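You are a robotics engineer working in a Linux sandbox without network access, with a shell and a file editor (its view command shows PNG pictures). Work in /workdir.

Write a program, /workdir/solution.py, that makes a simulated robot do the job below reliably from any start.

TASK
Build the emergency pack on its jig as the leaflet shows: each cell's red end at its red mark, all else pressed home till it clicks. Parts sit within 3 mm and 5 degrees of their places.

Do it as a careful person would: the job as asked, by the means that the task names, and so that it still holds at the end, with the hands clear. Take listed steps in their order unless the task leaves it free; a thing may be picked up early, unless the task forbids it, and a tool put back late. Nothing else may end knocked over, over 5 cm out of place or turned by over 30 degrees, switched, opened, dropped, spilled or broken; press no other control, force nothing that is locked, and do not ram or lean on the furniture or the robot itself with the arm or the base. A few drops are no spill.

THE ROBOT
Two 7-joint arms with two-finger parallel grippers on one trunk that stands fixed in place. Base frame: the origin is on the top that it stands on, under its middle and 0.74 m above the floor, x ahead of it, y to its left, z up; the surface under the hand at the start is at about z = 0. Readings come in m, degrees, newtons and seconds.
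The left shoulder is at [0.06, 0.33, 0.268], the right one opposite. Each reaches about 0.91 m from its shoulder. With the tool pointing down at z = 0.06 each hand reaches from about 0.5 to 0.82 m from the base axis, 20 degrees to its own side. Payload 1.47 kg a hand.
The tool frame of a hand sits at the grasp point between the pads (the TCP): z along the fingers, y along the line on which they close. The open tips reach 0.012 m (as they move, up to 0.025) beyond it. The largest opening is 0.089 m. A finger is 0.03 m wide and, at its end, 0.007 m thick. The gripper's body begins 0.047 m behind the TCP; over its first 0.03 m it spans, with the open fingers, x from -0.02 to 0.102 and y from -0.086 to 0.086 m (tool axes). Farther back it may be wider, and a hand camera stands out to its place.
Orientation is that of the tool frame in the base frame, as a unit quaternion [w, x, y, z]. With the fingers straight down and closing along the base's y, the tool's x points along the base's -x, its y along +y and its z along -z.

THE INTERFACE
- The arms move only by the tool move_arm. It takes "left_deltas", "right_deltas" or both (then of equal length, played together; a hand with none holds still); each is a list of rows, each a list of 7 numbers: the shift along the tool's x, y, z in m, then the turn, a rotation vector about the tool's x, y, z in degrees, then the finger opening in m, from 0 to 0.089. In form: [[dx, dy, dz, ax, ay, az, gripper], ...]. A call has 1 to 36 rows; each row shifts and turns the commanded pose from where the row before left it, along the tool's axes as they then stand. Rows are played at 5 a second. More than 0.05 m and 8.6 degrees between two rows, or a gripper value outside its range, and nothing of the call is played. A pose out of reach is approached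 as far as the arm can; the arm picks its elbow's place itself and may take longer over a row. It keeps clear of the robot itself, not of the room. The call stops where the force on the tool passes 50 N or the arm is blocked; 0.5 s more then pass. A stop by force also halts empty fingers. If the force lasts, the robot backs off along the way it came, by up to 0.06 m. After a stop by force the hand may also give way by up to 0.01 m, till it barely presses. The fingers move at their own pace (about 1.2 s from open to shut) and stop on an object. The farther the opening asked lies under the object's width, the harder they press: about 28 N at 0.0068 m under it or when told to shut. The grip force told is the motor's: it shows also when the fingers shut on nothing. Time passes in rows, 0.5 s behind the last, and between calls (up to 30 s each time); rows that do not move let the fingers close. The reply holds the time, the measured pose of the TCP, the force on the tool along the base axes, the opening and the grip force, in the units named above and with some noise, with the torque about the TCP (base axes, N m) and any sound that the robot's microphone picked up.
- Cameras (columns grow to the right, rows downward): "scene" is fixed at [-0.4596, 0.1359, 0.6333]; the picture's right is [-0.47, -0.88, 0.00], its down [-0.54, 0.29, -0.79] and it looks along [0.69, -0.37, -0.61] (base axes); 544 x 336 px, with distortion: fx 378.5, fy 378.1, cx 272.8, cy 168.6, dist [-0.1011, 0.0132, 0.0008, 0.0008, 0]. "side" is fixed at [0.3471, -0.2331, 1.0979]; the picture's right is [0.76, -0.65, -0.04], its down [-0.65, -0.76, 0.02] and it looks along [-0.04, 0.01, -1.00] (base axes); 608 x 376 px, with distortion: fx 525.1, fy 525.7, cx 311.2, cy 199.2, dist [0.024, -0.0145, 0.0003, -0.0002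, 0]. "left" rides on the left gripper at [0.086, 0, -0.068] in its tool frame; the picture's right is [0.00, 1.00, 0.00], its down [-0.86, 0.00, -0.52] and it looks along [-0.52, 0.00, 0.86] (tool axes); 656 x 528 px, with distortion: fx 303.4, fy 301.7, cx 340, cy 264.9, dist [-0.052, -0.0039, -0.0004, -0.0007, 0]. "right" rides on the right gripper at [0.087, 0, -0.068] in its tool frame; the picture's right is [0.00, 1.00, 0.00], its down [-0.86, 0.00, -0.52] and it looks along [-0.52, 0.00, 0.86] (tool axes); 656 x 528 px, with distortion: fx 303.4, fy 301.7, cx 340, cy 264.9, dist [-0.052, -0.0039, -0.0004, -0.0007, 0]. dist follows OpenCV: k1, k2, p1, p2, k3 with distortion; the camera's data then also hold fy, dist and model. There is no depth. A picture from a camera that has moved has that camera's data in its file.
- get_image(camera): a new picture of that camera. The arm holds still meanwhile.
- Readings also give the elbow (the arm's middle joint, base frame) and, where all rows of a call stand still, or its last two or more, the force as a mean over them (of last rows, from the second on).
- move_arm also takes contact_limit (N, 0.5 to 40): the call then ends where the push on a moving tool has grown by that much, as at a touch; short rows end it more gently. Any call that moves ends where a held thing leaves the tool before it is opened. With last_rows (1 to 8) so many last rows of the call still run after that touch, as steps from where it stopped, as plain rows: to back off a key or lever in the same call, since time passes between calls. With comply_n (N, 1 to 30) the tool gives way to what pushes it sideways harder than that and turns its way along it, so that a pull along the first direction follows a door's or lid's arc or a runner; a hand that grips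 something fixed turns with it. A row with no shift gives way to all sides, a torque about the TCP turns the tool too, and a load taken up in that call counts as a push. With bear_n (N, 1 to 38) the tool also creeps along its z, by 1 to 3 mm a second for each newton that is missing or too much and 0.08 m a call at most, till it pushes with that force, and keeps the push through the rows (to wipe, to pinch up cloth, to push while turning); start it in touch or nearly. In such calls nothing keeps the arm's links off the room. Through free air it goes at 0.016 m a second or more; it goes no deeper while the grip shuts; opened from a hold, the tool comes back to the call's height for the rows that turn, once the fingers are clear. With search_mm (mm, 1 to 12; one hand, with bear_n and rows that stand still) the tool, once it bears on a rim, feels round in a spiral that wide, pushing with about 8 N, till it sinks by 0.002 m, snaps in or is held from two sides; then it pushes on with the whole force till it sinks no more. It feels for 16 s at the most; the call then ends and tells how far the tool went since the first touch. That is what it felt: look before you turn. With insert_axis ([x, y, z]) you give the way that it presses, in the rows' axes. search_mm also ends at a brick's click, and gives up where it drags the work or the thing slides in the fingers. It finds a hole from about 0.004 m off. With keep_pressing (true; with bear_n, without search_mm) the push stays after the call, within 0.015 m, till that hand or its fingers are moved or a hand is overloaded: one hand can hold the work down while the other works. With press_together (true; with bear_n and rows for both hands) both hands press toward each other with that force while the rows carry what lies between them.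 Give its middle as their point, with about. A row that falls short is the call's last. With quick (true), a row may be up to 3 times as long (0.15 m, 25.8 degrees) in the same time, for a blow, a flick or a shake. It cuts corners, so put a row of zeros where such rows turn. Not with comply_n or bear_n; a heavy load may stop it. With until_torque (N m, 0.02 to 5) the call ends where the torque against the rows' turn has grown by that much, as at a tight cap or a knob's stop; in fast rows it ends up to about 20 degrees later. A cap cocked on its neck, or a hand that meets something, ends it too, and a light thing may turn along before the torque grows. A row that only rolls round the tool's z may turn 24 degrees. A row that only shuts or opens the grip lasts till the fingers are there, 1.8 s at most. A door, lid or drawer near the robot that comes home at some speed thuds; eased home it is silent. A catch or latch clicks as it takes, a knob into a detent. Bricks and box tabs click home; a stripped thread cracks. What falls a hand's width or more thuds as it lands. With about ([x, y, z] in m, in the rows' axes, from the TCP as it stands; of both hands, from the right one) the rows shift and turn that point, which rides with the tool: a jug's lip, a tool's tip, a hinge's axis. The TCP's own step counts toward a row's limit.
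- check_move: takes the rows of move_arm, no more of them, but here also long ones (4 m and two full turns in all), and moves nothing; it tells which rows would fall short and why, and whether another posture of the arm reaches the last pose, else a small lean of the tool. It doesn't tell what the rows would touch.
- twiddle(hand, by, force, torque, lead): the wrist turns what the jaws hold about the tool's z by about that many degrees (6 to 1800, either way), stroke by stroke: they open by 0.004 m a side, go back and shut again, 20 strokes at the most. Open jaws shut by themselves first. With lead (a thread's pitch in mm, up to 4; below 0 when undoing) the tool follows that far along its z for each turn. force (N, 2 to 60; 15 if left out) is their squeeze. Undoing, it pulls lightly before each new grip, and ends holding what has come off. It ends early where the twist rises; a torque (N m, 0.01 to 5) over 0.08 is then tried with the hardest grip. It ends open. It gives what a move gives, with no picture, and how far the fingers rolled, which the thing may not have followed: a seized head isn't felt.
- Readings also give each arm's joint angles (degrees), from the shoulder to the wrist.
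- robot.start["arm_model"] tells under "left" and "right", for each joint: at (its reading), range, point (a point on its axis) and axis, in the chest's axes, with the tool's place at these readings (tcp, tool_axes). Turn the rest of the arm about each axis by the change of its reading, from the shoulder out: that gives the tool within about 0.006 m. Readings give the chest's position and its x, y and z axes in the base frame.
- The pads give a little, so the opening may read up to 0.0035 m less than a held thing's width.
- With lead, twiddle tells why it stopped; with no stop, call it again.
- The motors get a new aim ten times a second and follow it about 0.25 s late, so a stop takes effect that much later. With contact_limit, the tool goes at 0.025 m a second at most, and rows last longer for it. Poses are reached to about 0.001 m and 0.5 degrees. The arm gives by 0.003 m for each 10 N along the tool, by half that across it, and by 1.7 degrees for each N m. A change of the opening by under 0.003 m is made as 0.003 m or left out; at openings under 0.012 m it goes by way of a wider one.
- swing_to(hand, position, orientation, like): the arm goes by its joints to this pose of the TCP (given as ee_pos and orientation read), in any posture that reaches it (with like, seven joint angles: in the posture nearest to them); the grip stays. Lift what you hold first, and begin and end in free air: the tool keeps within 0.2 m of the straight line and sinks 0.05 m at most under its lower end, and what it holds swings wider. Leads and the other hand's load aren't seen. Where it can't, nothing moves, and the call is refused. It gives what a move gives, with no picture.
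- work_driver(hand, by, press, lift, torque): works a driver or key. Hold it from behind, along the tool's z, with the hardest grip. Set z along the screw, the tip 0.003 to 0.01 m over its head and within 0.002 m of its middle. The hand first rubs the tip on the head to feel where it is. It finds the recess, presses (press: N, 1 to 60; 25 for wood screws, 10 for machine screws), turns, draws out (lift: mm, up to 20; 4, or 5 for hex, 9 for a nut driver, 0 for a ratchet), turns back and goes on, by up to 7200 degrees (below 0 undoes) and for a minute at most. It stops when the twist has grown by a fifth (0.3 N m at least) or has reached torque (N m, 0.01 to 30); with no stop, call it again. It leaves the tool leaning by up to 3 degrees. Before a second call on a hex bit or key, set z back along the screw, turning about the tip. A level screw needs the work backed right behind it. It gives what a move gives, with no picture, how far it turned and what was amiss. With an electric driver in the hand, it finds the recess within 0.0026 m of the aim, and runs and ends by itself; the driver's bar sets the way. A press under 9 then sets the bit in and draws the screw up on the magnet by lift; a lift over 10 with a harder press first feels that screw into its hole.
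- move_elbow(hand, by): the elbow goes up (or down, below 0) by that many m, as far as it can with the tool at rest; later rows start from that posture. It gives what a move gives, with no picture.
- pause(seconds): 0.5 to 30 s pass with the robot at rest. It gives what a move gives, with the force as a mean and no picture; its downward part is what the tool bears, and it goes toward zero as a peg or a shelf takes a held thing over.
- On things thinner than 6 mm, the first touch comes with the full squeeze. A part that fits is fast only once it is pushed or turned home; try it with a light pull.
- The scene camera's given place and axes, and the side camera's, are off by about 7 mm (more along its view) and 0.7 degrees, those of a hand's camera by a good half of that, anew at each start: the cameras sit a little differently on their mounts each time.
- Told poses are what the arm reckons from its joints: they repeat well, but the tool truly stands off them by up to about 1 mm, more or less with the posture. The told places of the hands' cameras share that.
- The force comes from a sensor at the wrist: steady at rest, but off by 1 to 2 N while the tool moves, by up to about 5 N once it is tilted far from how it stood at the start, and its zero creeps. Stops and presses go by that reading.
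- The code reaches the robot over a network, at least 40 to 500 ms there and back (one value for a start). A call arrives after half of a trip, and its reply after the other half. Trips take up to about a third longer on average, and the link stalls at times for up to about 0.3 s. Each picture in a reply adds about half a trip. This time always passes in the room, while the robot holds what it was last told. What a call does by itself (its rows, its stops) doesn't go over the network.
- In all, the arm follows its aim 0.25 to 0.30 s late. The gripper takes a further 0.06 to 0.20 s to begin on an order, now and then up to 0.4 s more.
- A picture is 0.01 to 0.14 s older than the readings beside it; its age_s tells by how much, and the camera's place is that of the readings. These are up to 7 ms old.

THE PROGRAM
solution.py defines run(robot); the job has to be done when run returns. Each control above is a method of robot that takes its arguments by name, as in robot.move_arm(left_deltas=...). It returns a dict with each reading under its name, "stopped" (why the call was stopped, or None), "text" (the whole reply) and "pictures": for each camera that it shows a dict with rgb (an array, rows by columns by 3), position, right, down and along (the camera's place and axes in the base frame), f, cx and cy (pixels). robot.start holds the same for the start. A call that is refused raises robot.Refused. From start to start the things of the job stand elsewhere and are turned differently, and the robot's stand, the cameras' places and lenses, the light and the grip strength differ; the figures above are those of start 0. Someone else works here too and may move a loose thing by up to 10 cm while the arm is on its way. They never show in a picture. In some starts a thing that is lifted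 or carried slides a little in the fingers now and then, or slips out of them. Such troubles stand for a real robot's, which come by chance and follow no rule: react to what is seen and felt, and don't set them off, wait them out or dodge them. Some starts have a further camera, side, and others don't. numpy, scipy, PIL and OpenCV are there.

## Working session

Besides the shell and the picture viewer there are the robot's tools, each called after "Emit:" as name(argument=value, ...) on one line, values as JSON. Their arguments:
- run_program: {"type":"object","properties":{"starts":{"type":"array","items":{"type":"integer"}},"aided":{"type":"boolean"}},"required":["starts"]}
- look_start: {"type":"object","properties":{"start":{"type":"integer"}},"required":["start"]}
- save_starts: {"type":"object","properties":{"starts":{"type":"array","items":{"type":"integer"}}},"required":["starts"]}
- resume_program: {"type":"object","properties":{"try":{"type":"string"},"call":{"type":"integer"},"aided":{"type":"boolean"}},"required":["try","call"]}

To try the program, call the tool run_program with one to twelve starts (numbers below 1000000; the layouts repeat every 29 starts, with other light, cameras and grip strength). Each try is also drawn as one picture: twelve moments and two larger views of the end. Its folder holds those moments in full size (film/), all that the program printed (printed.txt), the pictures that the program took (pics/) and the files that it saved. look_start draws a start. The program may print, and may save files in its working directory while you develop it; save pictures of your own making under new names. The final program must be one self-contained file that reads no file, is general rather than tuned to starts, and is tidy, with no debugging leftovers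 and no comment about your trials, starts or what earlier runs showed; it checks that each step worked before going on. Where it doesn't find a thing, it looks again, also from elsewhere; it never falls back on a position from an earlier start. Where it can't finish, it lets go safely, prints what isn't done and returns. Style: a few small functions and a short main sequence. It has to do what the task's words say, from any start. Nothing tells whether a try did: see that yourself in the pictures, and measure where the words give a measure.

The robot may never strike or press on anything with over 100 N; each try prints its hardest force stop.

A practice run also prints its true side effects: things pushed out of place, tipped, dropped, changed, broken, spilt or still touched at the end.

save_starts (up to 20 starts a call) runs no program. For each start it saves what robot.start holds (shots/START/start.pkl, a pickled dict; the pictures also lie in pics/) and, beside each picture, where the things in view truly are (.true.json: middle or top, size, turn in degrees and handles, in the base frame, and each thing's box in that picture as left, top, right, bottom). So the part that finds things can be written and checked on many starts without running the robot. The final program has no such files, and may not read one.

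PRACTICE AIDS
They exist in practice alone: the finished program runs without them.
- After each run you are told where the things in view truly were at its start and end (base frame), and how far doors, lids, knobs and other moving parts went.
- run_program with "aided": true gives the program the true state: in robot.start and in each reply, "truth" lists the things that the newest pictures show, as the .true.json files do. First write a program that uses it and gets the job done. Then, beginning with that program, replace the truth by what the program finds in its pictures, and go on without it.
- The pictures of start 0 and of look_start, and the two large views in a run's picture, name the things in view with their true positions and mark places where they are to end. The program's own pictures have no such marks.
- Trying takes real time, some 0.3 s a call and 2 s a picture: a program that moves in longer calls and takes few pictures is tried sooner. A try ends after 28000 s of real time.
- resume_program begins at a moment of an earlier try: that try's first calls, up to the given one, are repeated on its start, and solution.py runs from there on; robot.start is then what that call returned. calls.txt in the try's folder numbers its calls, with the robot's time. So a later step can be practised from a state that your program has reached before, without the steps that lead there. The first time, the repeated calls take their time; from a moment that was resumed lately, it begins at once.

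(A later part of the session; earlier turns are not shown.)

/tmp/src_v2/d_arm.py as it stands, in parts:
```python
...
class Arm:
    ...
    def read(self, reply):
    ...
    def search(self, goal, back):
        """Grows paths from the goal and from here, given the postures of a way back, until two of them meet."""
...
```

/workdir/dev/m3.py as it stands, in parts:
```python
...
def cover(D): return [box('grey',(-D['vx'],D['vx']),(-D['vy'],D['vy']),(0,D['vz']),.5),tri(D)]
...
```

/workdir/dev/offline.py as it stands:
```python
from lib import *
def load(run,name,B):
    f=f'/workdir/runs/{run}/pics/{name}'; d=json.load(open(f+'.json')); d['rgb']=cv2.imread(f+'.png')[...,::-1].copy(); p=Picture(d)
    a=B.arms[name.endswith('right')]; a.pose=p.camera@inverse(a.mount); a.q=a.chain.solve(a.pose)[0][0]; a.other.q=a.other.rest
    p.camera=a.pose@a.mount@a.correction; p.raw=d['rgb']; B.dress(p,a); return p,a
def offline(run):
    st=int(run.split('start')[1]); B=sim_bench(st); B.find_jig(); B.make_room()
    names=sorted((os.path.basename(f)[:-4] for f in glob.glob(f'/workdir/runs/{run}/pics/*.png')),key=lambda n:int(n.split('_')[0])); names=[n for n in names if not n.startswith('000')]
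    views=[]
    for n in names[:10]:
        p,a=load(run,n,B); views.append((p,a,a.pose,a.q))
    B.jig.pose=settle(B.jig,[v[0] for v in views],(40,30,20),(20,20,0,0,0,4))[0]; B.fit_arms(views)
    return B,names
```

```bash
cd /workdir && cp /tmp/t_15020.py /tmp/coverslide.py && timeout 560 ./r < /tmp/coverslide.py
```

```text
leaflet 0.91 [0.91, 0.03]
calibrated [-0.06  0.55  0.    0.    0.    1.07] [ 4.03  1.31  2.94 -0.15  0.03  0.07 -0.02 -0.    0.02  0.    0.   -0.04  0.  ] [ 1.18 -1.76 -4.63  0.48  0.13  0.43  0.04 -0.    0.06  0.03 -0.02 -0.    0.01] 0.94
hold [-2.21  0.29  1.23] [0.   0.   0.02] 0.52
061_start231 tool off [-3.3249395   1.17606675 11.9675083 ] [ 0.76036476 -0.80662033 -0.34371855]
-17.5 0.5 [ 0.4 -0.9  0.7  0.   0.   0.1] 0.23 pres 0.11 [-3.1 -0.1  4.9] [0.8 0.8 0.3]
-17.5 4 [-0.2 -0.2  5.   0.  -1.5  0. ] 0.68 pres 0.65 [-3.8 -0.8  0.6] [0.8 2.3 0.3]
-15.0 0.5 [ 0.3 -0.1  2.3  0.   0.   0.4] 0.64 pres 0.5 [-3.3 -0.8  0.8] [ 0.8  0.8 -0. ]
-15.0 4 [-0.2 -0.2  2.5  0.  -1.5  0. ] 0.68 pres 0.65 [-3.8 -0.8  0.6] [0.8 2.3 0.3]
-12.5 0.5 [-0.4 -0.1  0.2  0.   0.   0.2] 0.66 pres 0.52 [-4.  -0.8  0.3] [0.8 0.8 0.2]
-12.5 4 [-0.1 -0.2  0.   0.  -1.5  0. ] 0.68 pres 0.65 [-3.9 -0.8  0.6] [0.8 2.3 0.3]
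-10.0 0.5 [ 0.   0.  -1.3  0.   0.  -0. ] 0.54 pres 0.48 [-3.6 -0.9 -0.6] [0.8 0.8 0.4]
-10.0 4 [-0.1 -0.2 -2.5  0.  -1.5  0. ] 0.68 pres 0.65 [-3.9 -0.8  0.6] [0.8 2.3 0.3]
-7.5 0.5 [ 0.   0.7 -0.2  0.   0.  -0. ] 0.21 pres 0.01 [-3.6 -1.6 -4.3] [0.8 0.8 0.3]
-7.5 4 [-0.  -0.2 -5.   0.  -1.5  0. ] 0.68 pres 0.65 [-3.9 -0.8  0.6] [0.8 2.3 0.3]
-5.0 0.5 [ 0.1  1.1 -0.1  0.   0.  -0.2] 0.22 pres 0.07 [-3.6 -1.9 -6.8] [0.8 0.8 0.5]
-5.0 4 [-0.4 -0.1 -7.  -0.   1.3 -0. ] 0.76 pres 0.73 [-3.7 -0.9 -0. ] [ 0.7 -0.5  0.4]
-2.5 0.5 [ 0.   1.5 -0.4  0.   0.  -0.2] 0.17 pres 0.03 [-3.7 -2.3 -9. ] [0.8 0.8 0.5]
-2.5 4 [-0.5  0.6 -6.   0.1 11.5 -0.2] 0.29 pres 0.21 [-1.2 -1.5 -3.6] [  0.9 -10.7   0.4]
0.0 0.5 [-0.   1.7 -0.5  0.   0.  -0.1] 0.14 pres 0.03 [ -3.8  -2.5 -11.4] [0.8 0.8 0.5]
0.0 4 [-0.3  0.6 -8.1  0.  13.7 -0.1] 0.22 pres 0.23 [ 0.2 -1.4 -3.9] [  0.8 -12.9   0.3]
leaflet 1.36 [1.36, -0.02]
calibrated [-1.03 -0.69  0.    0.    0.   -0.1 ] [-3.33  1.86  4.78 -0.01  0.18  0.19 -0.03 -0.02 -0.04 -0.02  0.01  0.   -0.  ] [-1.62  1.7   2.66 -0.    0.08 -0.51 -0.03  0.   -0.07 -0.01 -0.01 -0.02 -0.  ] 0.91
hold [-1.25  0.27  0.35] [-0.    0.    0.58] 0.44
062_start234 tool off [-3.2108623   0.50262691 11.17037732] [ 0.0953906  -0.79853025  0.16554658]
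-17.5 0.5 [0.3 0.2 0.5 0.  0.  0. ] 0.12 pres 0.08 [-3.1 -0.7  5.8] [ 0.1  0.8 -0.2]
-17.5 4 [-1.6 -0.6  5.1 -0.3 -1.5  0.5] 0.59 pres 0.59 [-5.   0.1  1.3] [-0.2  2.3 -0.7]
-15.0 0.5 [ 0.5 -1.   1.6  0.   0.  -0.1] 0.5 pres 0.53 [-3.   0.5  2.2] [ 0.1  0.8 -0. ]
-15.0 4 [-1.6 -0.6  2.6 -0.2 -1.4  0.5] 0.58 pres 0.61 [-5.1  0.1  1.3] [-0.2  2.2 -0.7]
-12.5 0.5 [-0.2 -0.8 -0.1  0.   0.   0.1] 0.53 pres 0.5 [-3.7  0.3  1.5] [ 0.1  0.8 -0.3]
-12.5 4 [-1.6 -0.6  0.2 -0.2 -1.4  0.4] 0.57 pres 0.61 [-5.1  0.1  1.3] [-0.1  2.2 -0.6]
-10.0 0.5 [-0.8 -0.5 -1.6  0.   0.   0.1] 0.39 pres 0.34 [-4.3 -0.   0.5] [ 0.1  0.8 -0.2]
-10.0 4 [-1.5 -0.6 -2.3 -0.2 -1.4  0.4] 0.57 pres 0.57 [-5.2  0.1  1.2] [-0.1  2.2 -0.6]
-7.5 0.5 [ 0.4  0.8  0.6  0.   0.  -0.1] 0.2 pres 0.1 [-3.2 -1.3 -4.2] [ 0.1  0.8 -0.1]
-7.5 4 [-1.5 -0.6 -4.8 -0.2 -1.3  0.4] 0.56 pres 0.57 [-5.2  0.1  1.2] [-0.1  2.1 -0.6]
-5.0 0.5 [-0.3  1.1 -1.   0.   0.  -0.1] 0.21 pres 0.08 [-3.8 -1.6 -5.2] [ 0.1  0.8 -0.1]
-5.0 4 [-3.3  0.1 -4.3 -0.1  4.5 -0.1] 0.44 pres 0.36 [-5.9 -0.6 -1.8] [ 0.1 -3.7 -0.1]
-2.5 0.5 [0.  0.3 0.1 0.  0.  0.1] 0.06 pres 0.01 [-3.6 -0.8 -8.7] [ 0.1  0.8 -0.3]
-2.5 4 [ 3.1  0.3 -6.4  0.1  8.8 -0.3] 0.22 pres 0.26 [ 1.7 -0.7 -2.3] [ 0.2 -8.   0.1]
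0.0 0.5 [ 0.1 -0.2  0.1  0.   0.  -0.1] 0.05 pres 0.02 [ -3.6  -0.3 -11.3] [ 0.1  0.8 -0.1]
0.0 4 [-0.2  0.2 -8.3  0.  20.3 -0. ] 0.14 pres 0.13 [ 1.9 -0.6 -2.4] [  0.3 -19.5  -0.1]
```

```bash
cd /workdir && ./r <<'E'
import glob,re
for f in sorted(glob.glob('/workdir/runs/0[3-5]*/log.txt')):
    s=open(f).read()
    m=re.search(r'STATE 12 cover(.*?)(STATE 13|END)',s,re.S)
    if not m: continue
    o=[]
    for l in m[1].splitlines():
        w=l.split(None,2)
        if len(w)>2 and w[1] in('hold','touch','press','search','home','engaged','FAILURE','truth'):
            v=re.findall(r'-?\d+\.?\d*',w[2]); n=4 if w[1]=='press' else 3
            o.append(w[1][:3]+'('+','.join(f'{float(x):.1f}'.replace('.0','') for x in v[:n])+')')
        elif 'snap' in l or 'click' in l: o.append('CLICK')
    print(f.split('/')[3][:3],f.split('start')[1][:-8],' '.join(o)[:330])
E
```

```text
030 13 tru(-1.3,0.5,0) tru(-0.9,1.3,0) hol(-0.5,0.8,0.3) tou(0.1,-0.2,-8.7) pre(10,-0.4,-0.5,-8.1) pre(17,-0.9,-0.6,-7.8) CLICK sea(-1,0.1,-0.6) hom(-0.2,-0.3,-0.4) tru(-1.1,1.1,0.3)
030 16 FAI(2) tru(-0.8,-1,0) hol(-0.3,-0.2,-0.4) tou(0.4,-0.3,-6.9) pre(10,1.2,0.6,-2.1) pre(17,1.1,0.5,-1.9) pre(17,1.1,0.5,-1.8) CLICK pre(24,0.8,0.7,-1) hom(0.8,0.7,-1) tru(-0.8,-1.3,0.3)
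030 17 tru(-0.5,-0.1,0) tru(-0,1.3,0) hol(-1,0.8,0.1) tou(-0,0,-2) pre(17,-0.6,-0.1,-1.9) CLICK pre(24,-0.2,-0.1,-0.7) hom(-0.2,0,-0.7) tru(0.1,-0.3,0.3)
030 18 FAI(3) FAI(4) FAI(5) FAI(6) FAI(7) FAI(8) FAI(9) FAI(10) FAI(11) FAI(12) FAI(13) FAI(14)
030 3 tru(0.3,0.3,0) hol(-0.7,-0.3,-0.1) tou(1.9,-0,-7.9) pre(10,0.5,-0.9,-1.1) pre(17,0.4,-0.8,-1.1) pre(17,0.4,-0.8,-1.1) CLICK pre(24,-0.3,-0.6,-0.2) hom(-0.3,-0.6,-0.3) tru(0.2,0.5,0.3)
030 7 tru(-1.3,0.6,0) hol(-0.6,-0.4,0.1) tou(0.5,-0.6,-1.9) pre(17,1.3,-0.3,-1.6) CLICK pre(24,0.9,-0.2,-0.6) hom(0.9,-0.3,-0.7) tru(-2,-0.4,0.3)
031 19 tru(0.7,0.1,0) tru(-0.5,0.7,0) hol(-0.7,0.5,0.4) tou(0.7,-0.7,-8.9) pre(10,1.1,-1.4,-8.4) pre(17,0.6,-1,-8) sea(0.9,-0.1,-1.8) pre(17,0.5,-0.1,-1.4) CLICK pre(24,0.3,0.3,-0.5) hom(0.3,0.3,-0.5) tru(-0.6,0.1,0.3)
031 20 tru(-0.8,0,0) hol(-0.8,0.2,0.4) tou(-0.1,0.2,-2) pre(17,-0.2,0.1,-1.7) CLICK pre(24,0,0.3,-0.9) hom(0,0.3,-1) tru(-0.4,-0.2,0.3)
031 26 tru(0.8,-0.4,0) hol(-0.5,0.2,0.1) tou(0.1,-0.1,-2.4) pre(10,0.1,-0.2,-2.3) pre(17,0.1,0,-2.1) pre(17,0.1,0,-2.1) CLICK pre(24,-0,-0.2,-1.4) hom(-0.1,-0.2,-1.4) tru(0.1,0.1,0.3)
035 24 hol(-1.1,0.4,0.3) tou(-0.3,-0.1,-6.8) pre(10,0.1,-0.2,-1.6) pre(17,0,-0.1,-1.4) CLICK pre(17,0.2,-0.1,-0.6) hom(0.2,-0.1,-0.6)
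039 163 tru(-0.5,-0.5,0) tru(-1,0.7,0) hol(-2,0.3,1.2) tou(0.2,-0.3,-7.7) pre(10,-0.4,-0.4,-1.2) CLICK pre(17,-0.2,-0.2,-0.1) hom(-0.2,-0.1,0) tru(0,-0.5,0.3)
039 165 tru(-1,-0.3,0) hol(-1.8,0.1,1.1) tou(-0.1,0.1,-8.2) pre(10,-0.1,-1,-7.9) pre(17,-0.2,-0.7,-7.7) sea(0.3,0.6,-1.6) pre(17,0.3,-0.8,-1.2) CLICK pre(24,0.3,-0.6,-0.1) hom(0.4,-0.5,-0.1) tru(1,-1.1,0.3)
039 169 tru(-0.9,0.1,0) hol(-2.1,0.1,0.7) tou(-0.1,-0.2,-1.6) CLICK pre(17,-0.1,-0.1,-0.7) hom(-0.1,-0.1,-0.7) tru(0.1,-1.3,0.3)
041 147 tru(-0.1,1.2,0) hol(-1,0.4,0.3) tou(-0.2,0.1,-2.1) CLICK pre(17,0.5,-0.2,-0.8) hom(0.5,-0.1,-0.8) tru(-0.6,-0.1,0.3)
041 153 tru(0.2,0.1,0) tru(-0.8,0.8,0) hol(-1.3,0.4,0.5) tou(0.5,0.1,-1.6) pre(17,0.8,-0.2,-1.4) CLICK pre(24,0.4,0.3,-0.2) hom(0.4,0.4,-0.2) tru(-0.3,0.2,0.3)
041 157 FAI(2) FAI(3) tru(-0.5,-0.4,0) tru(-0.6,-0.9,0) hol(-0.3,0.3,0.6) tou(1.1,-0.7,-8.4) pre(10,1.1,-1.5,-8.3) pre(17,1,-1.7,-8.3) CLICK sea(-1.2,0.3,-0.4) hom(-0.1,-0.1,-0.2) tru(-0.6,-0.5,0.3)
041 158 tru(0.1,0.6,0) tru(-0.9,0.3,0) hol(-0.8,0.8,0.2) tou(-0.1,0.2,-8.4) pre(10,0.3,-0.1,-1.9) pre(17,0.3,-0.2,-1.8) pre(17,0.3,-0.2,-1.7) CLICK pre(24,0.3,0,-0.8) hom(0.3,0,-0.8) tru(-1.3,0.7,0.3)
041 159 tru(0,0.4,0) hol(-1.2,0.4,0.5) tou(-0.2,0.1,-1.7) pre(17,0.4,-0.8,-1.1) CLICK pre(24,0.1,-0.4,-0.1) hom(-0,-0.4,-0.1) tru(-0.1,0,0.3)
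042 174 tru(-0.1,-0.2,0) hol(-0.5,-0.8,0.4) tou(-0.4,0.2,-1.8) CLICK pre(17,-0.7,-0,-0.3) hom(-0.8,-0.1,-0.3) tru(-0.3,-0.7,0.3)
042 177 tru(-0.2,0.3,0) hol(-0.2,0.2,0.6) tou(-0,0.3,-1.5) pre(17,0.1,0.1,-1.1) CLICK pre(24,-0.1,0.3,-0.2) hom(-0.1,0.3,-0.2) tru(0.1,0.3,0.3)
042 178 tru(-0.6,0.8,0) hol(-1.4,0.4,0.1) tou(0.1,0.2,-1.6) CLICK pre(17,-0.4,-0.6,-0.2) hom(-0.4,-0.6,-0.2) tru(-0.3,-0.8,0.3)
042 179 tru(-1.4,0.7,0) hol(-1.7,1.1,0.7) tou(0.3,-0.3,-7.8) pre(10,0.5,-1.1,-7.9) pre(17,0.5,-1.2,-7.9) sea(-2.2,0.9,-1.6) CLICK pre(17,-1.1,0.2,0.3) hom(-1.1,0.2,0.3) tru(-0.5,0.6,0.3)
042 180 tru(-0.5,0.2,0) hol(0.1,-0.7,0.4) tou(0.1,0.3,-2) CLICK pre(17,-0.3,0.3,-0.7) hom(-0.3,0.4,-0.7) tru(-0.1,-1.1,0.3)
045 183 tru(-0.9,0.7,0) tru(-0.6,0.1,0) hol(-0.9,-0.1,3.3) hol(-0.3,0,0.3) tou(-0.1,-0,-1.5) CLICK pre(17,-1.1,0.3,0.2) hom(-1.2,0.3,0.2) tru(0.1,-0.6,0.3)
045 184 tru(-0.5,-0.2,0) hol(-0.6,0.5,0.2) tou(-1.3,-0.4,-8.8) pre(10,-0.8,-0.9,-8.7) pre(17,-0.9,-0.8,-8.6) sea(-2,-1.2,-1.7) CLICK pre(17,-0.7,-0.3,-0.3) hom(-0.6,-0.2,-0.3) tru(-0.7,-0.6,0.3)
045 185 tru(-0.3,-0.8,0) hol(-0,-0,3.2) hol(-0,0,0.1) tou(0.2,-0.2,-2.2) pre(10,-0.1,0.5,-1.1) CLICK pre(17,-0.4,0.3,-0.1) hom(-0.4,0.3,-0.1) tru(-0.2,-0.8,0.3)
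045 189 FAI(2) tru(-0.3,-0.1,1) tru(-0.8,-0.5,0.4) tru(-0.3,-0.5,0) hol(-0.7,-0.3,0) tou(0,0.5,-2.6) pre(10,-0.1,0.4,-2.4) pre(17,-0.3,0.4,-2.3) sea(-1.2,0.6,-2.1) pre(17,0.1,-0.2,-1.9) CLICK pre(24,-0.2,0.3,-0.7) hom(-0.2,0.3,-0.8) tru(-0.5,-1.4,0.3)
045 191 FAI(1) tru(-0.1,-0.5,0) tru(-0.2,-0.7,0) hol(0.1,-0.1,0.4) tou(-0.6,0.1,-2) pre(17,0.2,0.5,-1.7) CLICK pre(24,-0.3,0.2,-0.8) hom(-0.4,0.2,-0.8) tru(-0.8,-0.5,0.3)
051 185 FAI(3) tru(-0.6,-0.5,0.6) tru(-0.7,-0.2,0) FAI(4)
052 193 tru(0.3,0.5,0) FAI(2) tru(0.4,-0.5,0.8) tru(0.2,-0.3,1.4) tru(1.5,1.9,1.4) tru(-0.1,-0.4,1.2) tru(-0.8,-0.2,0.9) FAI(3) tru(-0.5,1,0.1) tru(0,-0.2,0.9) tru(0.9,-1.8,0.9) tru(-0.7,0,1) tru(-0.9,0.4,1) tru(-0.8,1.7,1) FAI(4) FAI(5) FAI(6)
052 196 tru(-0.7,-0.4,0) hol(-1.6,0.5,1.3) tou(-0.9,0.4,-4.9) pre(10,-0.6,-0.2,-0.6) CLICK pre(17,-0,-0.1,0.5) hom(-0,-0.1,0.5) tru(-0.5,-0.7,0.3)
052 197 tru(-0.6,0.4,0) hol(-0.2,0.1,-0.1) tou(-0.3,0.1,-2.6) pre(10,-0,0.3,-2.4) CLICK pre(17,-0.4,0.4,-1.5) hom(-0.3,0.3,-1.5) tru(-1.2,-0.8,0.3)
052 199 tru(-1.2,-0.6,0) hol(-0.5,-0.1,-0) tou(0.2,0.1,-2) pre(17,0,0.5,-1.7) CLICK pre(24,0.2,0.2,-0.7) hom(0.2,0.2,-0.7) tru(-0.6,-0.6,0.3)
052 200 tru(0.1,-0.5,0) hol(-0.7,0.3,0.8) tou(0,-0,-8.4) pre(10,0.8,-1.2,-8.2) pre(17,0.9,-1.3,-8.2) sea(-0.5,0.9,-0.8) CLICK pre(17,-0.8,0.3,0.5) hom(-0.8,0.3,0.5) tru(-0.3,0.3,0.3)
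053 193 tru(0.3,0.5,0.6) tru(0.3,-0.5,0.7) tru(0.2,-0.9,0.7) tru(-0.6,-0.3,0.6) tru(-0.8,-0.7,0) hol(-0.4,-0.5,0.2) tou(0.1,-0.2,-2.2) CLICK pre(17,-0.2,0.1,-0.8) hom(-0.2,0,-0.8) tru(-0.7,-1,0.3)
054 193 tru(-0.8,0.4,0) FAI(1) tru(-0.2,0.7,0.8) tru(-0.5,0.7,0.8) tru(-0.2,0.2,0.5) tru(-0.3,0.3,0) hol(-0.8,-0.4,0.3) tou(0.1,0.8,-1.6) CLICK pre(17,-0.1,0.2,-0.5) hom(-0.1,0.2,-0.5) tru(-0.7,0,0.3)
057 202 tru(-0.4,0.8,0) tru(-0,0.4,0) hol(-0.6,0.1,0.8) tou(0.4,0.5,-14.1) hol(-0,0.1,5.1) hol(0,0,-0) tou(0.5,0.7,-8.1) pre(10,0.6,1.3,-7.4) pre(17,0.5,1.2,-7.4) sea(-1.2,0.4,-0.5) CLICK pre(17,-0.8,0.5,0.6) hom(-0.8,0.5,0.6) tru(-0.3,0.4,0.3)
057 203 tru(-0.4,-1.1,0) tru(-0.8,0.3,0) hol(-2,0.4,0.3) tou(0.1,0.2,-8.3) pre(10,-0.3,-1.9,-7.6) pre(17,-0.5,-2.4,-6.8) CLICK sea(-1.3,1.4,-0.3) hom(-1,0.7,0.1) tru(-0.1,-0.5,0.3)
057 204 tru(0.1,0.4,0) hol(-0.6,0.3,0.1) tou(0.4,-0.2,-2.4) pre(10,0.4,-0.1,-2.3) pre(17,0.4,-0.1,-2.1) pre(17,0.3,-0.1,-2.1) CLICK pre(24,0.1,0.3,-1.3) hom(0.1,0.3,-1.4) tru(-0.6,0,0.3)
057 211 tru(0.1,-0,0) tru(-0.3,1,0) hol(-1.1,0.9,-0.3) tou(0.6,0.5,-2.9) pre(10,0.9,0.5,-2.8) pre(17,1,0.4,-2.7) sea(1.4,1.1,-2.6) pre(17,1.2,0.8,-2.4) CLICK pre(24,1.1,1.1,-1.4) hom(1.1,1.1,-1.4) tru(-0.5,0.4,0.3)
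057 215 FAI(2) FAI(3) tru(-0.5,0.3,0) tru(-0.4,-0.2,0) hol(-0.4,-0.2,2) tou(-0.2,-0.1,-8.5) pre(10,-0.9,-1,-6.9) pre(17,-1.2,-1.5,-5.5) pre(17,-1.3,-1.4,-5.5) pre(24,-1.3,-1.2,-5.3) CLICK pre(30,-0.6,0.5,1.3) hom(-0.6,0.5,1.3) tru(-0.9,0.4,0.3)
057 216 tru(-0.6,0.5,0) tru(-0.6,0.9,0) hol(-0.2,-0.5,0.4) tou(-0.6,0.1,-5) pre(10,-0.5,0.2,-4.2) CLICK pre(17,-0.8,0.1,-2.9) hom(-0.8,0.1,-2.9) tru(-1.3,-0.2,0.3)
```

```bash
cd /workdir && ./r <<'E'
import glob,re,collections,numpy as np
N=0; H=collections.defaultdict(list)
for f in sorted(glob.glob('/workdir/runs/0[3-5]*/log.txt')):
    s=open(f).read()
    for m in re.finditer(r'STATE (\d+) (\w+)(.*?)(?=STATE|END)',s,re.S):
        if m[2] in('case','board','cell'): continue
        o=[]
        for l in m[3].splitlines():
            w=l.split(None,2)
            if len(w)>2 and w[1] in('hold','touch','press','search','home','engaged','FAILURE','truth','top','sits'):
                v=re.findall(r'-?\d+\.?\d*',w[2]); n=4 if w[1]=='press' else 3
                if w[1]=='sits': v=v[6:]
                if w[1]=='home' and 'CLICK' in o: H[m[2]].append([float(x) for x in v[:3]])
                o.append(w[1][:3]+'('+','.join(f'{float(x):.1f}'.replace('.0','') for x in v[:n])+')')
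            elif 'snap' in l or 'click' in l: o.append('CLICK')
        if any(x.startswith('hom') for x in o):
            N+=1
            if 'CLICK' not in o or any(x.startswith('eng') for x in o): print(f.split('/')[3][:3],f.split('start')[1][:-8],m[2],' '.join(o)[-420:])
print(N)
for k,v in H.items(): v=np.array(v); print(k,len(v),np.percentile(np.linalg.norm(v[:,:2],axis=1),[50,90,100]).round(1))
E
grep -h "50 N\|passed" runs/0[3-5]*/log.txt | cut -c1-330 | head
```

```text
030 17 cord 6,7.2) FAI(2) tru(0.5,1.6,0.5) hol(0.2,0.1,0.4) tou(0.8,0.2,-5.8) pre(9,1.3,0.1,-0.8) hol(0,-0,-0) FAI(3) tru(-0.4,0.5,0.5) hol(0.1,0.5,0.3) tou(0.3,0,-3.5) hol(0.9,0,-1.5) eng(1.4,-0.2,5.5) hol(0.2,0.1,0.4) tou(-0.1,0.4,-8) pre(9,0.5,1.3,-7.7) sea(3.6,-0.1,-2.3) hol(0.1,0.1,-2.4) eng(3,-0.6,6) hol(-0.1,0.1,2.4) tou(0.1,0.2,-8) pre(9,1.1,1,-8) CLICK sea(3,-0.3,-0.8) hom(3.5,0.6,-0.7) sit(-0,0.1,0.8) tru(-0.5,0.5,0.5)
030 17 button tru(0.7,-0.8,0.1) hol(-0.1,-0.1,-0.1) tou(-0.1,-0.4,-4.1) pre(10,-0.4,-0.3,-1.7) pre(17,-0.4,-0.6,-1.6) pre(17,-0.4,-0.6,-1.6) pre(24,-0.4,-0.5,-1.4) pre(30,-0.5,-0.3,-0.1) pre(36,-0.5,-0.3,0) hom(0.4,0.4,-0.3) hol(0.1,0,10.1) eng(-0.5,-0.9,-9.8) top(0.1,-0.4,-2.2) pre(12,-0.3,-0.8,-1.8) pre(20,-0.4,-0.8,-1.4) pre(26,-0.3,-0.7,-1.2) CLICK pre(32,-0.1,-0.5,-0.4) top(0.6)
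030 7 orange .4) tru(-1.5,1,2.4) FAI(3) tru(-0.6,1.5,2.4) tru(1.3,0.6,2.4) FAI(4) tru(-1,2.6,2.9) tru(-1.7,-2.8,2.9) tru(1.5,-0.4,0.7) tru(-1.4,-0.5,-0) tru(-1.5,-0.1,1.6) tru(1.7,2.2,0.5) tru(-0.5,2,4) tru(-1.8,-0.7,-0) FAI(5) tru(-1.8,0.3,2.1) tru(-2,-1.2,0.5) tru(-0.4,2.6,-0) hol(-0.3,0.7,-0.6) tou(0.1,0.2,-6.9) pre(10,1.5,1,-5) pre(17,1.3,1.1,-3.3) CLICK pre(17,1.4,0.8,-0.8) hom(1.4,0.8,-0.8) sit(-0.1,-0,1) tru(-2.5,-0.2,0.4)
041 153 button tru(-0.5,-0.3,0.1) hol(-0.1,-0.5,0.1) tou(-0.2,0.3,-3.2) pre(10,0.3,0.6,-1.3) pre(17,0.4,0.6,-1.1) pre(17,0.4,0.4,-1.1) pre(24,0.1,0.4,-0.3) pre(30,-0,0.4,-0.2) pre(36,-0.1,0.2,-0.2) hom(-0.4,0.1,-0.4) hol(-0.1,0,-0) eng(-0.6,-0.8,0.5) CLICK sit(0.1,0,-0.3) tru(0.5,-0.8,-0.1)
042 174 button tru(0.2,0.8,0.1) hol(-0,-0.1,-0) tou(0.3,-0.4,-3.8) pre(10,-0.2,-0,-2) pre(17,-0.2,-0.1,-1.9) pre(17,-0,-0,-1.8) pre(24,-0.1,0,-1.7) pre(30,-0.2,0.1,-1) pre(36,-0.3,0.2,-0.9) hom(-0.2,1.2,-0.9) hol(-0.2,-0.1,-0.2) eng(-0.8,-0.1,1.9) top(0.2,-0.6,-2.4) pre(12,0.1,-1.2,-2) pre(20,0.3,-1.1,-1.9) CLICK pre(26,0.1,-0.6,-0.7) top(0.8)
045 189 button ,0.2,-2.5) pre(30,0.4,-0.2,-1.5) pre(36,0.3,-0.3,-1.4) hom(-0,-0.6,-1.6) hol(-0.3,0,-0.7) eng(-1,-0.4,2.2) FAI(3) tru(0,0.1,0.4) tru(0.3,0.8,0.7) tru(0.9,0.7,0.7) tru(-0.9,-1.1,0.1) tru(-1.3,0.2,0.1) hol(-0.5,0.4,-0.6) tou(0.1,-0,-4.5) pre(10,0.2,0.1,-2.7) pre(17,0.2,0.3,-2.6) pre(17,0.2,0.2,-2.6) pre(24,0.1,0.2,-2.4) pre(30,-0,0.1,-2.3) CLICK pre(36,-0.1,0.1,-1.7) hom(-0.5,-0.1,-1.8) sit(-0.4,0,1.2) tru(-1,-0.6,0.9)
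330
fuse 45 [1.  1.4 2.1]
relay 45 [0.8 1.5 2.2]
green 43 [1.1 1.6 1.9]
orange 43 [1.1 1.5 1.6]
lid 40 [0.4 0.8 2. ]
cover 39 [0.5 1.1 1.5]
lens 37 [0.5 1.  1.7]
button 33 [0.5 0.8 1. ]
cord 1 [3.5 3.5 3.5]
[198]     r 8 [ 0.   -0.01  0.4 ] {'bear_n': 30} z 48.5 e [ 0.7 -0.3  2.4] F [ 0.4 -0.9 -0.1] w 17.3 27.7 heard: snap | stopped in row 3 (right hand): the force on the tool passed its limit at 50 N (the readings are from after the stop); the commanded pose is now the measured one
[208]     l 8 [ 0.  -0.   0.4] {'bear_n': 30} z 48.92 e [-0.1 -0.2  2.2] F [ 0.1 -0.3 -0.4] w 16.9 27.8 heard: snap | stopped in row 3 (left hand): the force on the tool passed its limit at 50 N (the readings are from after the stop); the commanded pose is now the measured one
[5] SWING right [34.55 -8.08 -7.82 -1.2  -2.9   2.23 -2.4 ] stopped (right hand): the force on the tool passed its limit at 101 N (the readings are from after the stop); the commanded pose is now the measured one
[6] SWING right [ 35.02 -13.18  -4.26   2.63  -1.46  -0.36   0.37] stopped (right hand): the force on the tool passed its limit at 56 N (the readings are from after the stop); the commanded pose is now the measured one
[7] SWING right [ 61.4  -27.21  -8.7    6.85   2.73  -2.     8.71] stopped (right hand): the force on the tool passed its limit at 70 N (the readings are from after the stop); the commanded pose is now the measured one
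[8] SWING right [ 23.11   5.32  -3.65 -12.14  -0.3   10.01 -16.09] stopped (right hand): the force on the tool passed its limit at 64 N (the readings are from after the stop); the commanded pose is now the measured one
[9] SWING right [ 62.04 -39.07  -8.21  22.44  -7.18 -14.69   8.28] stopped (right hand): the force on the tool passed its limit at 63 N (the readings are from after the stop); the commanded pose is now the measured one
[10] SWING right [ 35.4  -17.97  -4.22   8.9   -7.78  -6.27   0.46] stopped (right hand): the force on the tool passed its limit at 62 N (the readings are from after the stop); the commanded pose is now the measured one
[11] SWING right [28.7  -6.78 -2.97 -1.73 -5.98  1.71 -1.57] stopped (right hand): the force on the tool passed its limit at 51 N (the readings are from after the stop); the commanded pose is now the measured one
[12] SWING right [ 50.35 -16.55  -5.01   0.07  -7.36   0.44   6.76] stopped (right hand): the force on the tool passed its limit at 50 N (the readings are from after the stop); the commanded pose is now the measured one
```

```bash
cd /workdir && ./r <<'E'
import glob,re,collections,numpy as np
N=collections.Counter(); heard=collections.Counter()
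for f in sorted(glob.glob('/workdir/runs/0*/log.txt')):
    s=open(f).read()
    for h in re.findall(r'heard: ([^|\n]*)',s): heard[h.strip()[:40]]+=1
    for m in re.finditer(r'STATE (\d+) (\w+)(.*?)(?=STATE)',s,re.S):
        if m[2] in('case','board','cell'):
            if 'snap' in m[3] or 'click' in m[3]: N['snap in '+m[2]]+=1
            continue
        N[m[2]]+=1
        n=len(re.findall(r'heard: [^|\n]*(snap|click)',m[3]))
        if n!=1: print(f[14:-8],m[2],n,[l[:60] for l in m[3].splitlines() if 'top height' in l or 'FAILURE' in l][-3:])
print(N,heard)
E
```

```text
024_start0 lens 2 []
027_start11 lid 0 ['[625] FAILURE 2 the lid is not in the fingers as it should b', '[656] FAILURE 3 the lid is not in the fingers as it should b']
041_start147 lens 2 []
042_start179 lens 2 []
Counter({'cord': 112, 'relay': 60, 'fuse': 59, 'green': 58, 'orange': 57, 'lid': 51, 'cover': 50, 'lens': 47}) Counter({'snap': 549, 'pop': 21, 'thud': 2})
```

```bash
cd /workdir && awk '/STATE 11/,/STATE 12/' runs/027_start11/log.txt | tail -32 | cut -c1-200; for r in 041_start147 042_start179; do awk '/STATE 13/,/STATE 14/' runs/$r/log.txt | grep -A1 heard | cut -c1-200; done; grep -H "heard: pop" runs/0*/log.txt | cut -c1-190 | head -24
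```

```text
[711] press 26 [-0.33 -1.9  -8.43] [-2.99  2.06 -0.75]
[712]     r 8 [-0.04 -0.02  0.4 ] {'bear_n': 32} z 66.3 e [-0.5 -2.7  2.9] F [ 0.8  2.8 29.8] w 58.7 27.4 
[712] press 32 [-0.82 -4.45 -4.94] [-3.83  2.38 -1.36]
[713]     r 8 [-0.05 -0.03  0.4 ] {'bear_n': 38} z 56.1 e [-1.1 -1.5  9.7] F [ 2.8  1.6 32.5] w 59.7 27.5 
[713] press 38 [-1.57 -5.31  5.24] [-6.06  0.64 -1.59]
[714]     r 8 [-0.03 -0.04  0.4 ] {'bear_n': 20} z 55.2 e [-0.1 -0.3  0.5] F [ 1.8  1.9 20. ] w 59.7 27.7 
[715]     r 8 [-0.03 -0.05  0.4 ] {'bear_n': 2} z 55.4 e [-0.2  0.  -0.6] F [2.3 2.3 1.2] w 59.7 27.9 
[716]     r 2 [  2.2    3.23 -25.7 ]  z 80.1 e [-0.5  2.1  1.5] F [ 0.1 -0.1  0. ] w 59.7 27.9 
[717]     r 1 [0. 0. 0.]  z 80.2 e [-0.3  1.5  1.4] F [0.  0.  0.4] w 70.3 0.1 
[718] sits [ 1.29 -1.43 -0.19 -0.1   0.12 -0.14] [ 1.37  0.45 -1.35 -3.75  7.3   0.72] 0.26 [0.09]
[718] truth yellow cell [ 1.57 -1.24 -3.7 ] yaw -41.0 -40.92 tilt 10
[719]     r 2 [0.65 4.75 9.55]  z 72.3 e [0.  1.9 0.1] F [ 0.4 -0.3  0.6] w 70.3 0.0 
[720]     r 1 [0. 0. 0.]  z 76.8 e [ 0.3  0.4 -4.4] F [-3.4 -1.  12.3] w 25.7 25.0 
[721]     r 13 [-0.95  0.07 12.96] {'contact_limit': 3} z 79.5 e [  1.2   1.8 -20.1] F [-3.5 -3.7  9.7] w 19.5 21.4 stopped in row 2 (right hand): touch
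[721] top touch [  1.09   1.78 -18.07]
[722]     r 8 [-0.03  0.    0.4 ] {'bear_n': 12} z 82.4 e [ 0.9  0.  -3.2] F [-2.  -1.3 12.8] w 13.2 22.3 
[722] press 12 [  2.     1.82 -20.91] [ 0.11 -0.69  0.05]
[723]     r 8 [-0.02  0.    0.4 ] {'bear_n': 20} z 81.8 e [0.4 0.5 0.2] F [-1.7 -0.8 21.1] w 12.9 21.4 
[723] press 20 [  2.35   2.28 -20.29] [ 0.67 -1.51 -0.07]
[724]     r 8 [-0.02  0.01  0.4 ] {'bear_n': 26} z 81.6 e [-0.   0.7 -0.2] F [-0.4 -1.8 26.2] w 12.9 21.0 
[724] press 26 [  2.28   2.99 -20.1 ] [ 1.05 -2.14 -0.06]
[725]     r 8 [-0.01  0.01  0.4 ] {'bear_n': 32} z 81.1 e [0.5 0.9 0.1] F [-1.9 -1.9 33.5] w 12.9 21.1 
[725] press 32 [  2.74   3.88 -19.57] [ 1.45 -3.02  0.22]
[726]     r 8 [-0.01  0.01  0.4 ] {'bear_n': 38} z 80.2 e [0.1 2.2 0.4] F [-1.3 -0.7 36.1] w 12.9 20.9 
[726] press 38 [  2.8    6.02 -18.67] [ 2.73 -3.5   0.26]
[727]     r 8 [-0.    0.02  0.4 ] {'bear_n': 20} z 80.1 e [-0.2  2.4 -0.4] F [ 1.2  0.4 19.6] w 11.9 19.3 
[728]     r 8 [-0.    0.03  0.4 ] {'bear_n': 2} z 85.4 e [-0.7  2.7 -5.9] F [0.8 0.5 2.1] w 0.0 19.3 stopped in row 7 (right hand): the held thing left the tool; the commanded pose is now the measured
[729]     r 2 [ -0.04  -1.43 -25.96]  z 111.6 e [-0.3 -0.4 -0.2] F [0.3 0.2 0.7] w 0.0 20.3 
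[730]     r 1 [0. 0. 0.]  z 110.6 e [-0.2 -0.   0.8] F [0.2 0.1 0.5] w 69.6 0.0 
[731] sits [-0.02 -0.25 -0.39 -0.04  0.08  0.02] [ 1.33 -0.58  1.19 -1.23  1.55  0.  ] 0.26 [0.08]
[731] truth yellow cell [ 2.57 -0.24 -3.7 ] yaw -41.0 -40.92 tilt 11
[731] STATE 12 cover t 1399.6 cpu 102.9
[703]     r 8 [0.  0.  0.4] {'bear_n': 24} z 69.47 e [0.1 0.5 0.2] F [-1.1 -1.3 23.7] w 15.7 28.0 heard: snap
[703] press 24 [-0.62 -0.34 -0.53] [ 0.42 -0.35  0.27]
--
[705]     r 8 [0.  0.  0.4] {'bear_n': 2} z 69.67 e [ 1.   0.7 -0.6] F [0.9 1.1 1.9] w 15.7 27.8 heard: pop
[706]     r 1 [0. 0. 0.]  z 69.37 e [0.3 0.1 0.3] F [0.2 0.3 3.8] w 25.3 0.0 heard: snap
[707]     r 3 [  0.1    0.01 -36.  ]  z 103.08 e [1.  1.8 2.3] F [ 0.6 -0.4 -1.1] w 25.6 0.0 
[590]     l 8 [ 0.  -0.   0.4] {'bear_n': 24} z 69.24 e [0.  0.2 0.5] F [-1.7  0.9 25.3] w 16.0 28.1 heard: snap
[590] press 24 [ 0.05 -0.05 -0.48] [-0.28 -0.17  0.03]
--
[592]     l 8 [ 0.  -0.   0.4] {'bear_n': 2} z 69.54 e [ 1.2 -0.7 -0.7] F [ 3.4 -0.7  1. ] w 16.0 27.7 heard: pop
[593]     l 1 [0. 0. 0.]  z 69.43 e [ 1.  -2.   0.1] F [-0.5  0.1  3.3] w 25.6 0.1 heard: snap
[594]     l 1 [-2.16  2.62 -0.81]  z 69.64 e [-0.2 -0.4  0.6] F [0.  0.5 1.3] w 25.6 0.1 
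runs/024_start0/log.txt:[712]     r 8 [ 0.   -0.01  0.4 ] {'bear_n': 2} z 70.2 e [ 0.1 -0.8 -1.1] F [1.5 0.1 3.9] w 15.6 27.5 heard: pop
runs/024_start6/log.txt:[763]     r 8 [-0.  -0.   0.4] {'bear_n': 2} z 69.9 e [-0.8 -1.2 -1.1] F [1.7 2.  2.4] w 16.0 28.4 heard: pop
runs/027_start5/log.txt:[656]     l 8 [ 0.  -0.   0.4] {'bear_n': 2} z 70.3 e [ 1.3 -0.5 -1.6] F [ 2.6 -2.3 -0.1] w 16.0 28.0 heard: pop
runs/027_start8/log.txt:[616]     r 8 [-0.  -0.   0.4] {'bear_n': 2} z 70.8 e [-1.1 -0.8 -1.7] F [2.7 1.4 0.7] w 16.0 28.0 heard: pop
runs/030_start16/log.txt:[617]     l 8 [-0.   0.   0.4] {'bear_n': 2} z 70.5 e [-1.4  0.8 -1.3] F [ 1.3 -1.2  1.8] w 15.6 28.0 heard: pop
runs/030_start16/log.txt:[648]     l 8 [-0.   0.   0.4] {'bear_n': 2} z 70.0 e [-0.5  1.  -0.9] F [ 0.9 -0.7  3.6] w 16.1 28.2 heard: pop
runs/039_start165/log.txt:[686]     r 8 [-0.   0.   0.4] {'bear_n': 2} z 70.03 e [-0.6  1.4 -1.5] F [0.9 1.6 3.2] w 16.1 27.4 heard: pop
runs/039_start165/log.txt:[715]     r 8 [-0.   0.   0.4] {'bear_n': 2} z 68.93 e [-0.3  0.6 -0.3] F [0.7 1.  4.5] w 15.6 28.2 heard: pop
runs/039_start169/log.txt:[625]     r 8 [ 0.  -0.   0.4] {'bear_n': 2} z 69.09 e [ 0.1 -1.1 -0.5] F [1.1 3.1 2.1] w 15.5 27.2 heard: pop
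runs/041_start147/log.txt:[705]     r 8 [0.  0.  0.4] {'bear_n': 2} z 69.67 e [ 1.   0.7 -0.6] F [0.9 1.1 1.9] w 15.7 27.8 heard: pop
runs/041_start159/log.txt:[635]     l 8 [-0.   0.   0.4] {'bear_n': 2} z 69.68 e [-0.4  0.6 -1.1] F [ 3.  -1.6  0.8] w 15.7 28.0 heard: pop
runs/042_start179/log.txt:[592]     l 8 [ 0.  -0.   0.4] {'bear_n': 2} z 69.54 e [ 1.2 -0.7 -0.7] F [ 3.4 -0.7  1. ] w 16.0 27.7 heard: pop
runs/042_start180/log.txt:[615]     r 8 [-0.  -0.   0.4] {'bear_n': 2} z 70.04 e [-1.3 -1.1 -1.2] F [1.6 2.1 1.6] w 16.0 27.6 heard: pop
runs/045_start184/log.txt:[643]     l 8 [-0.  -0.   0.4] {'bear_n': 2} z 69.37 e [ 0.8 -0.9 -0.6] F [ 2.8 -1.5  0.9] w 16.1 28.4 heard: pop
runs/045_start189/log.txt:[828]     r 8 [-0.01 -0.    0.4 ] {'bear_n': 2} z 69.83 e [-0.9 -0.9 -1.4] F [0.2 2.5 1.2] w 16.1 27.9 heard: pop
runs/052_start199/log.txt:[650]     l 8 [ 0.  -0.   0.4] {'bear_n': 2} z 69.86 e [ 1.  -1.4 -1.5] F [1.4 1.3 3. ] w 15.6 27.6 heard: pop
runs/052_start200/log.txt:[636]     l 8 [-0.   0.   0.4] {'bear_n': 2} z 69.47 e [-0.7  1.  -0.6] F [ 0.  -0.2  4.5] w 15.7 27.9 heard: pop
runs/057_start202/log.txt:[785]     r 8 [-0.   0.   0.4] {'bear_n': 2} z 69.84 e [-0.4  0.3 -1.3] F [0.9 1.  3.1] w 16.0 28.0 heard: pop
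runs/057_start203/log.txt:[689]     r 8 [ 0.  -0.   0.4] {'bear_n': 2} z 69.48 e [ 0.4 -0.7 -0.9] F [ 2.4 -0.5  2.2] w 15.5 27.7 heard: pop
runs/057_start211/log.txt:[723]     r 8 [-0.  -0.   0.4] {'bear_n': 2} z 69.35 e [-0.7 -1.  -0.9] F [-0.1  0.6  4.3] w 16.0 28.1 heard: pop
runs/057_start215/log.txt:[780]     r 8 [-0.  -0.   0.4] {'bear_n': 2} z 69.7 e [-0.9 -0.7 -1.4] F [1.4 2.1 2.1] w 16.1 28.1 heard: pop
```

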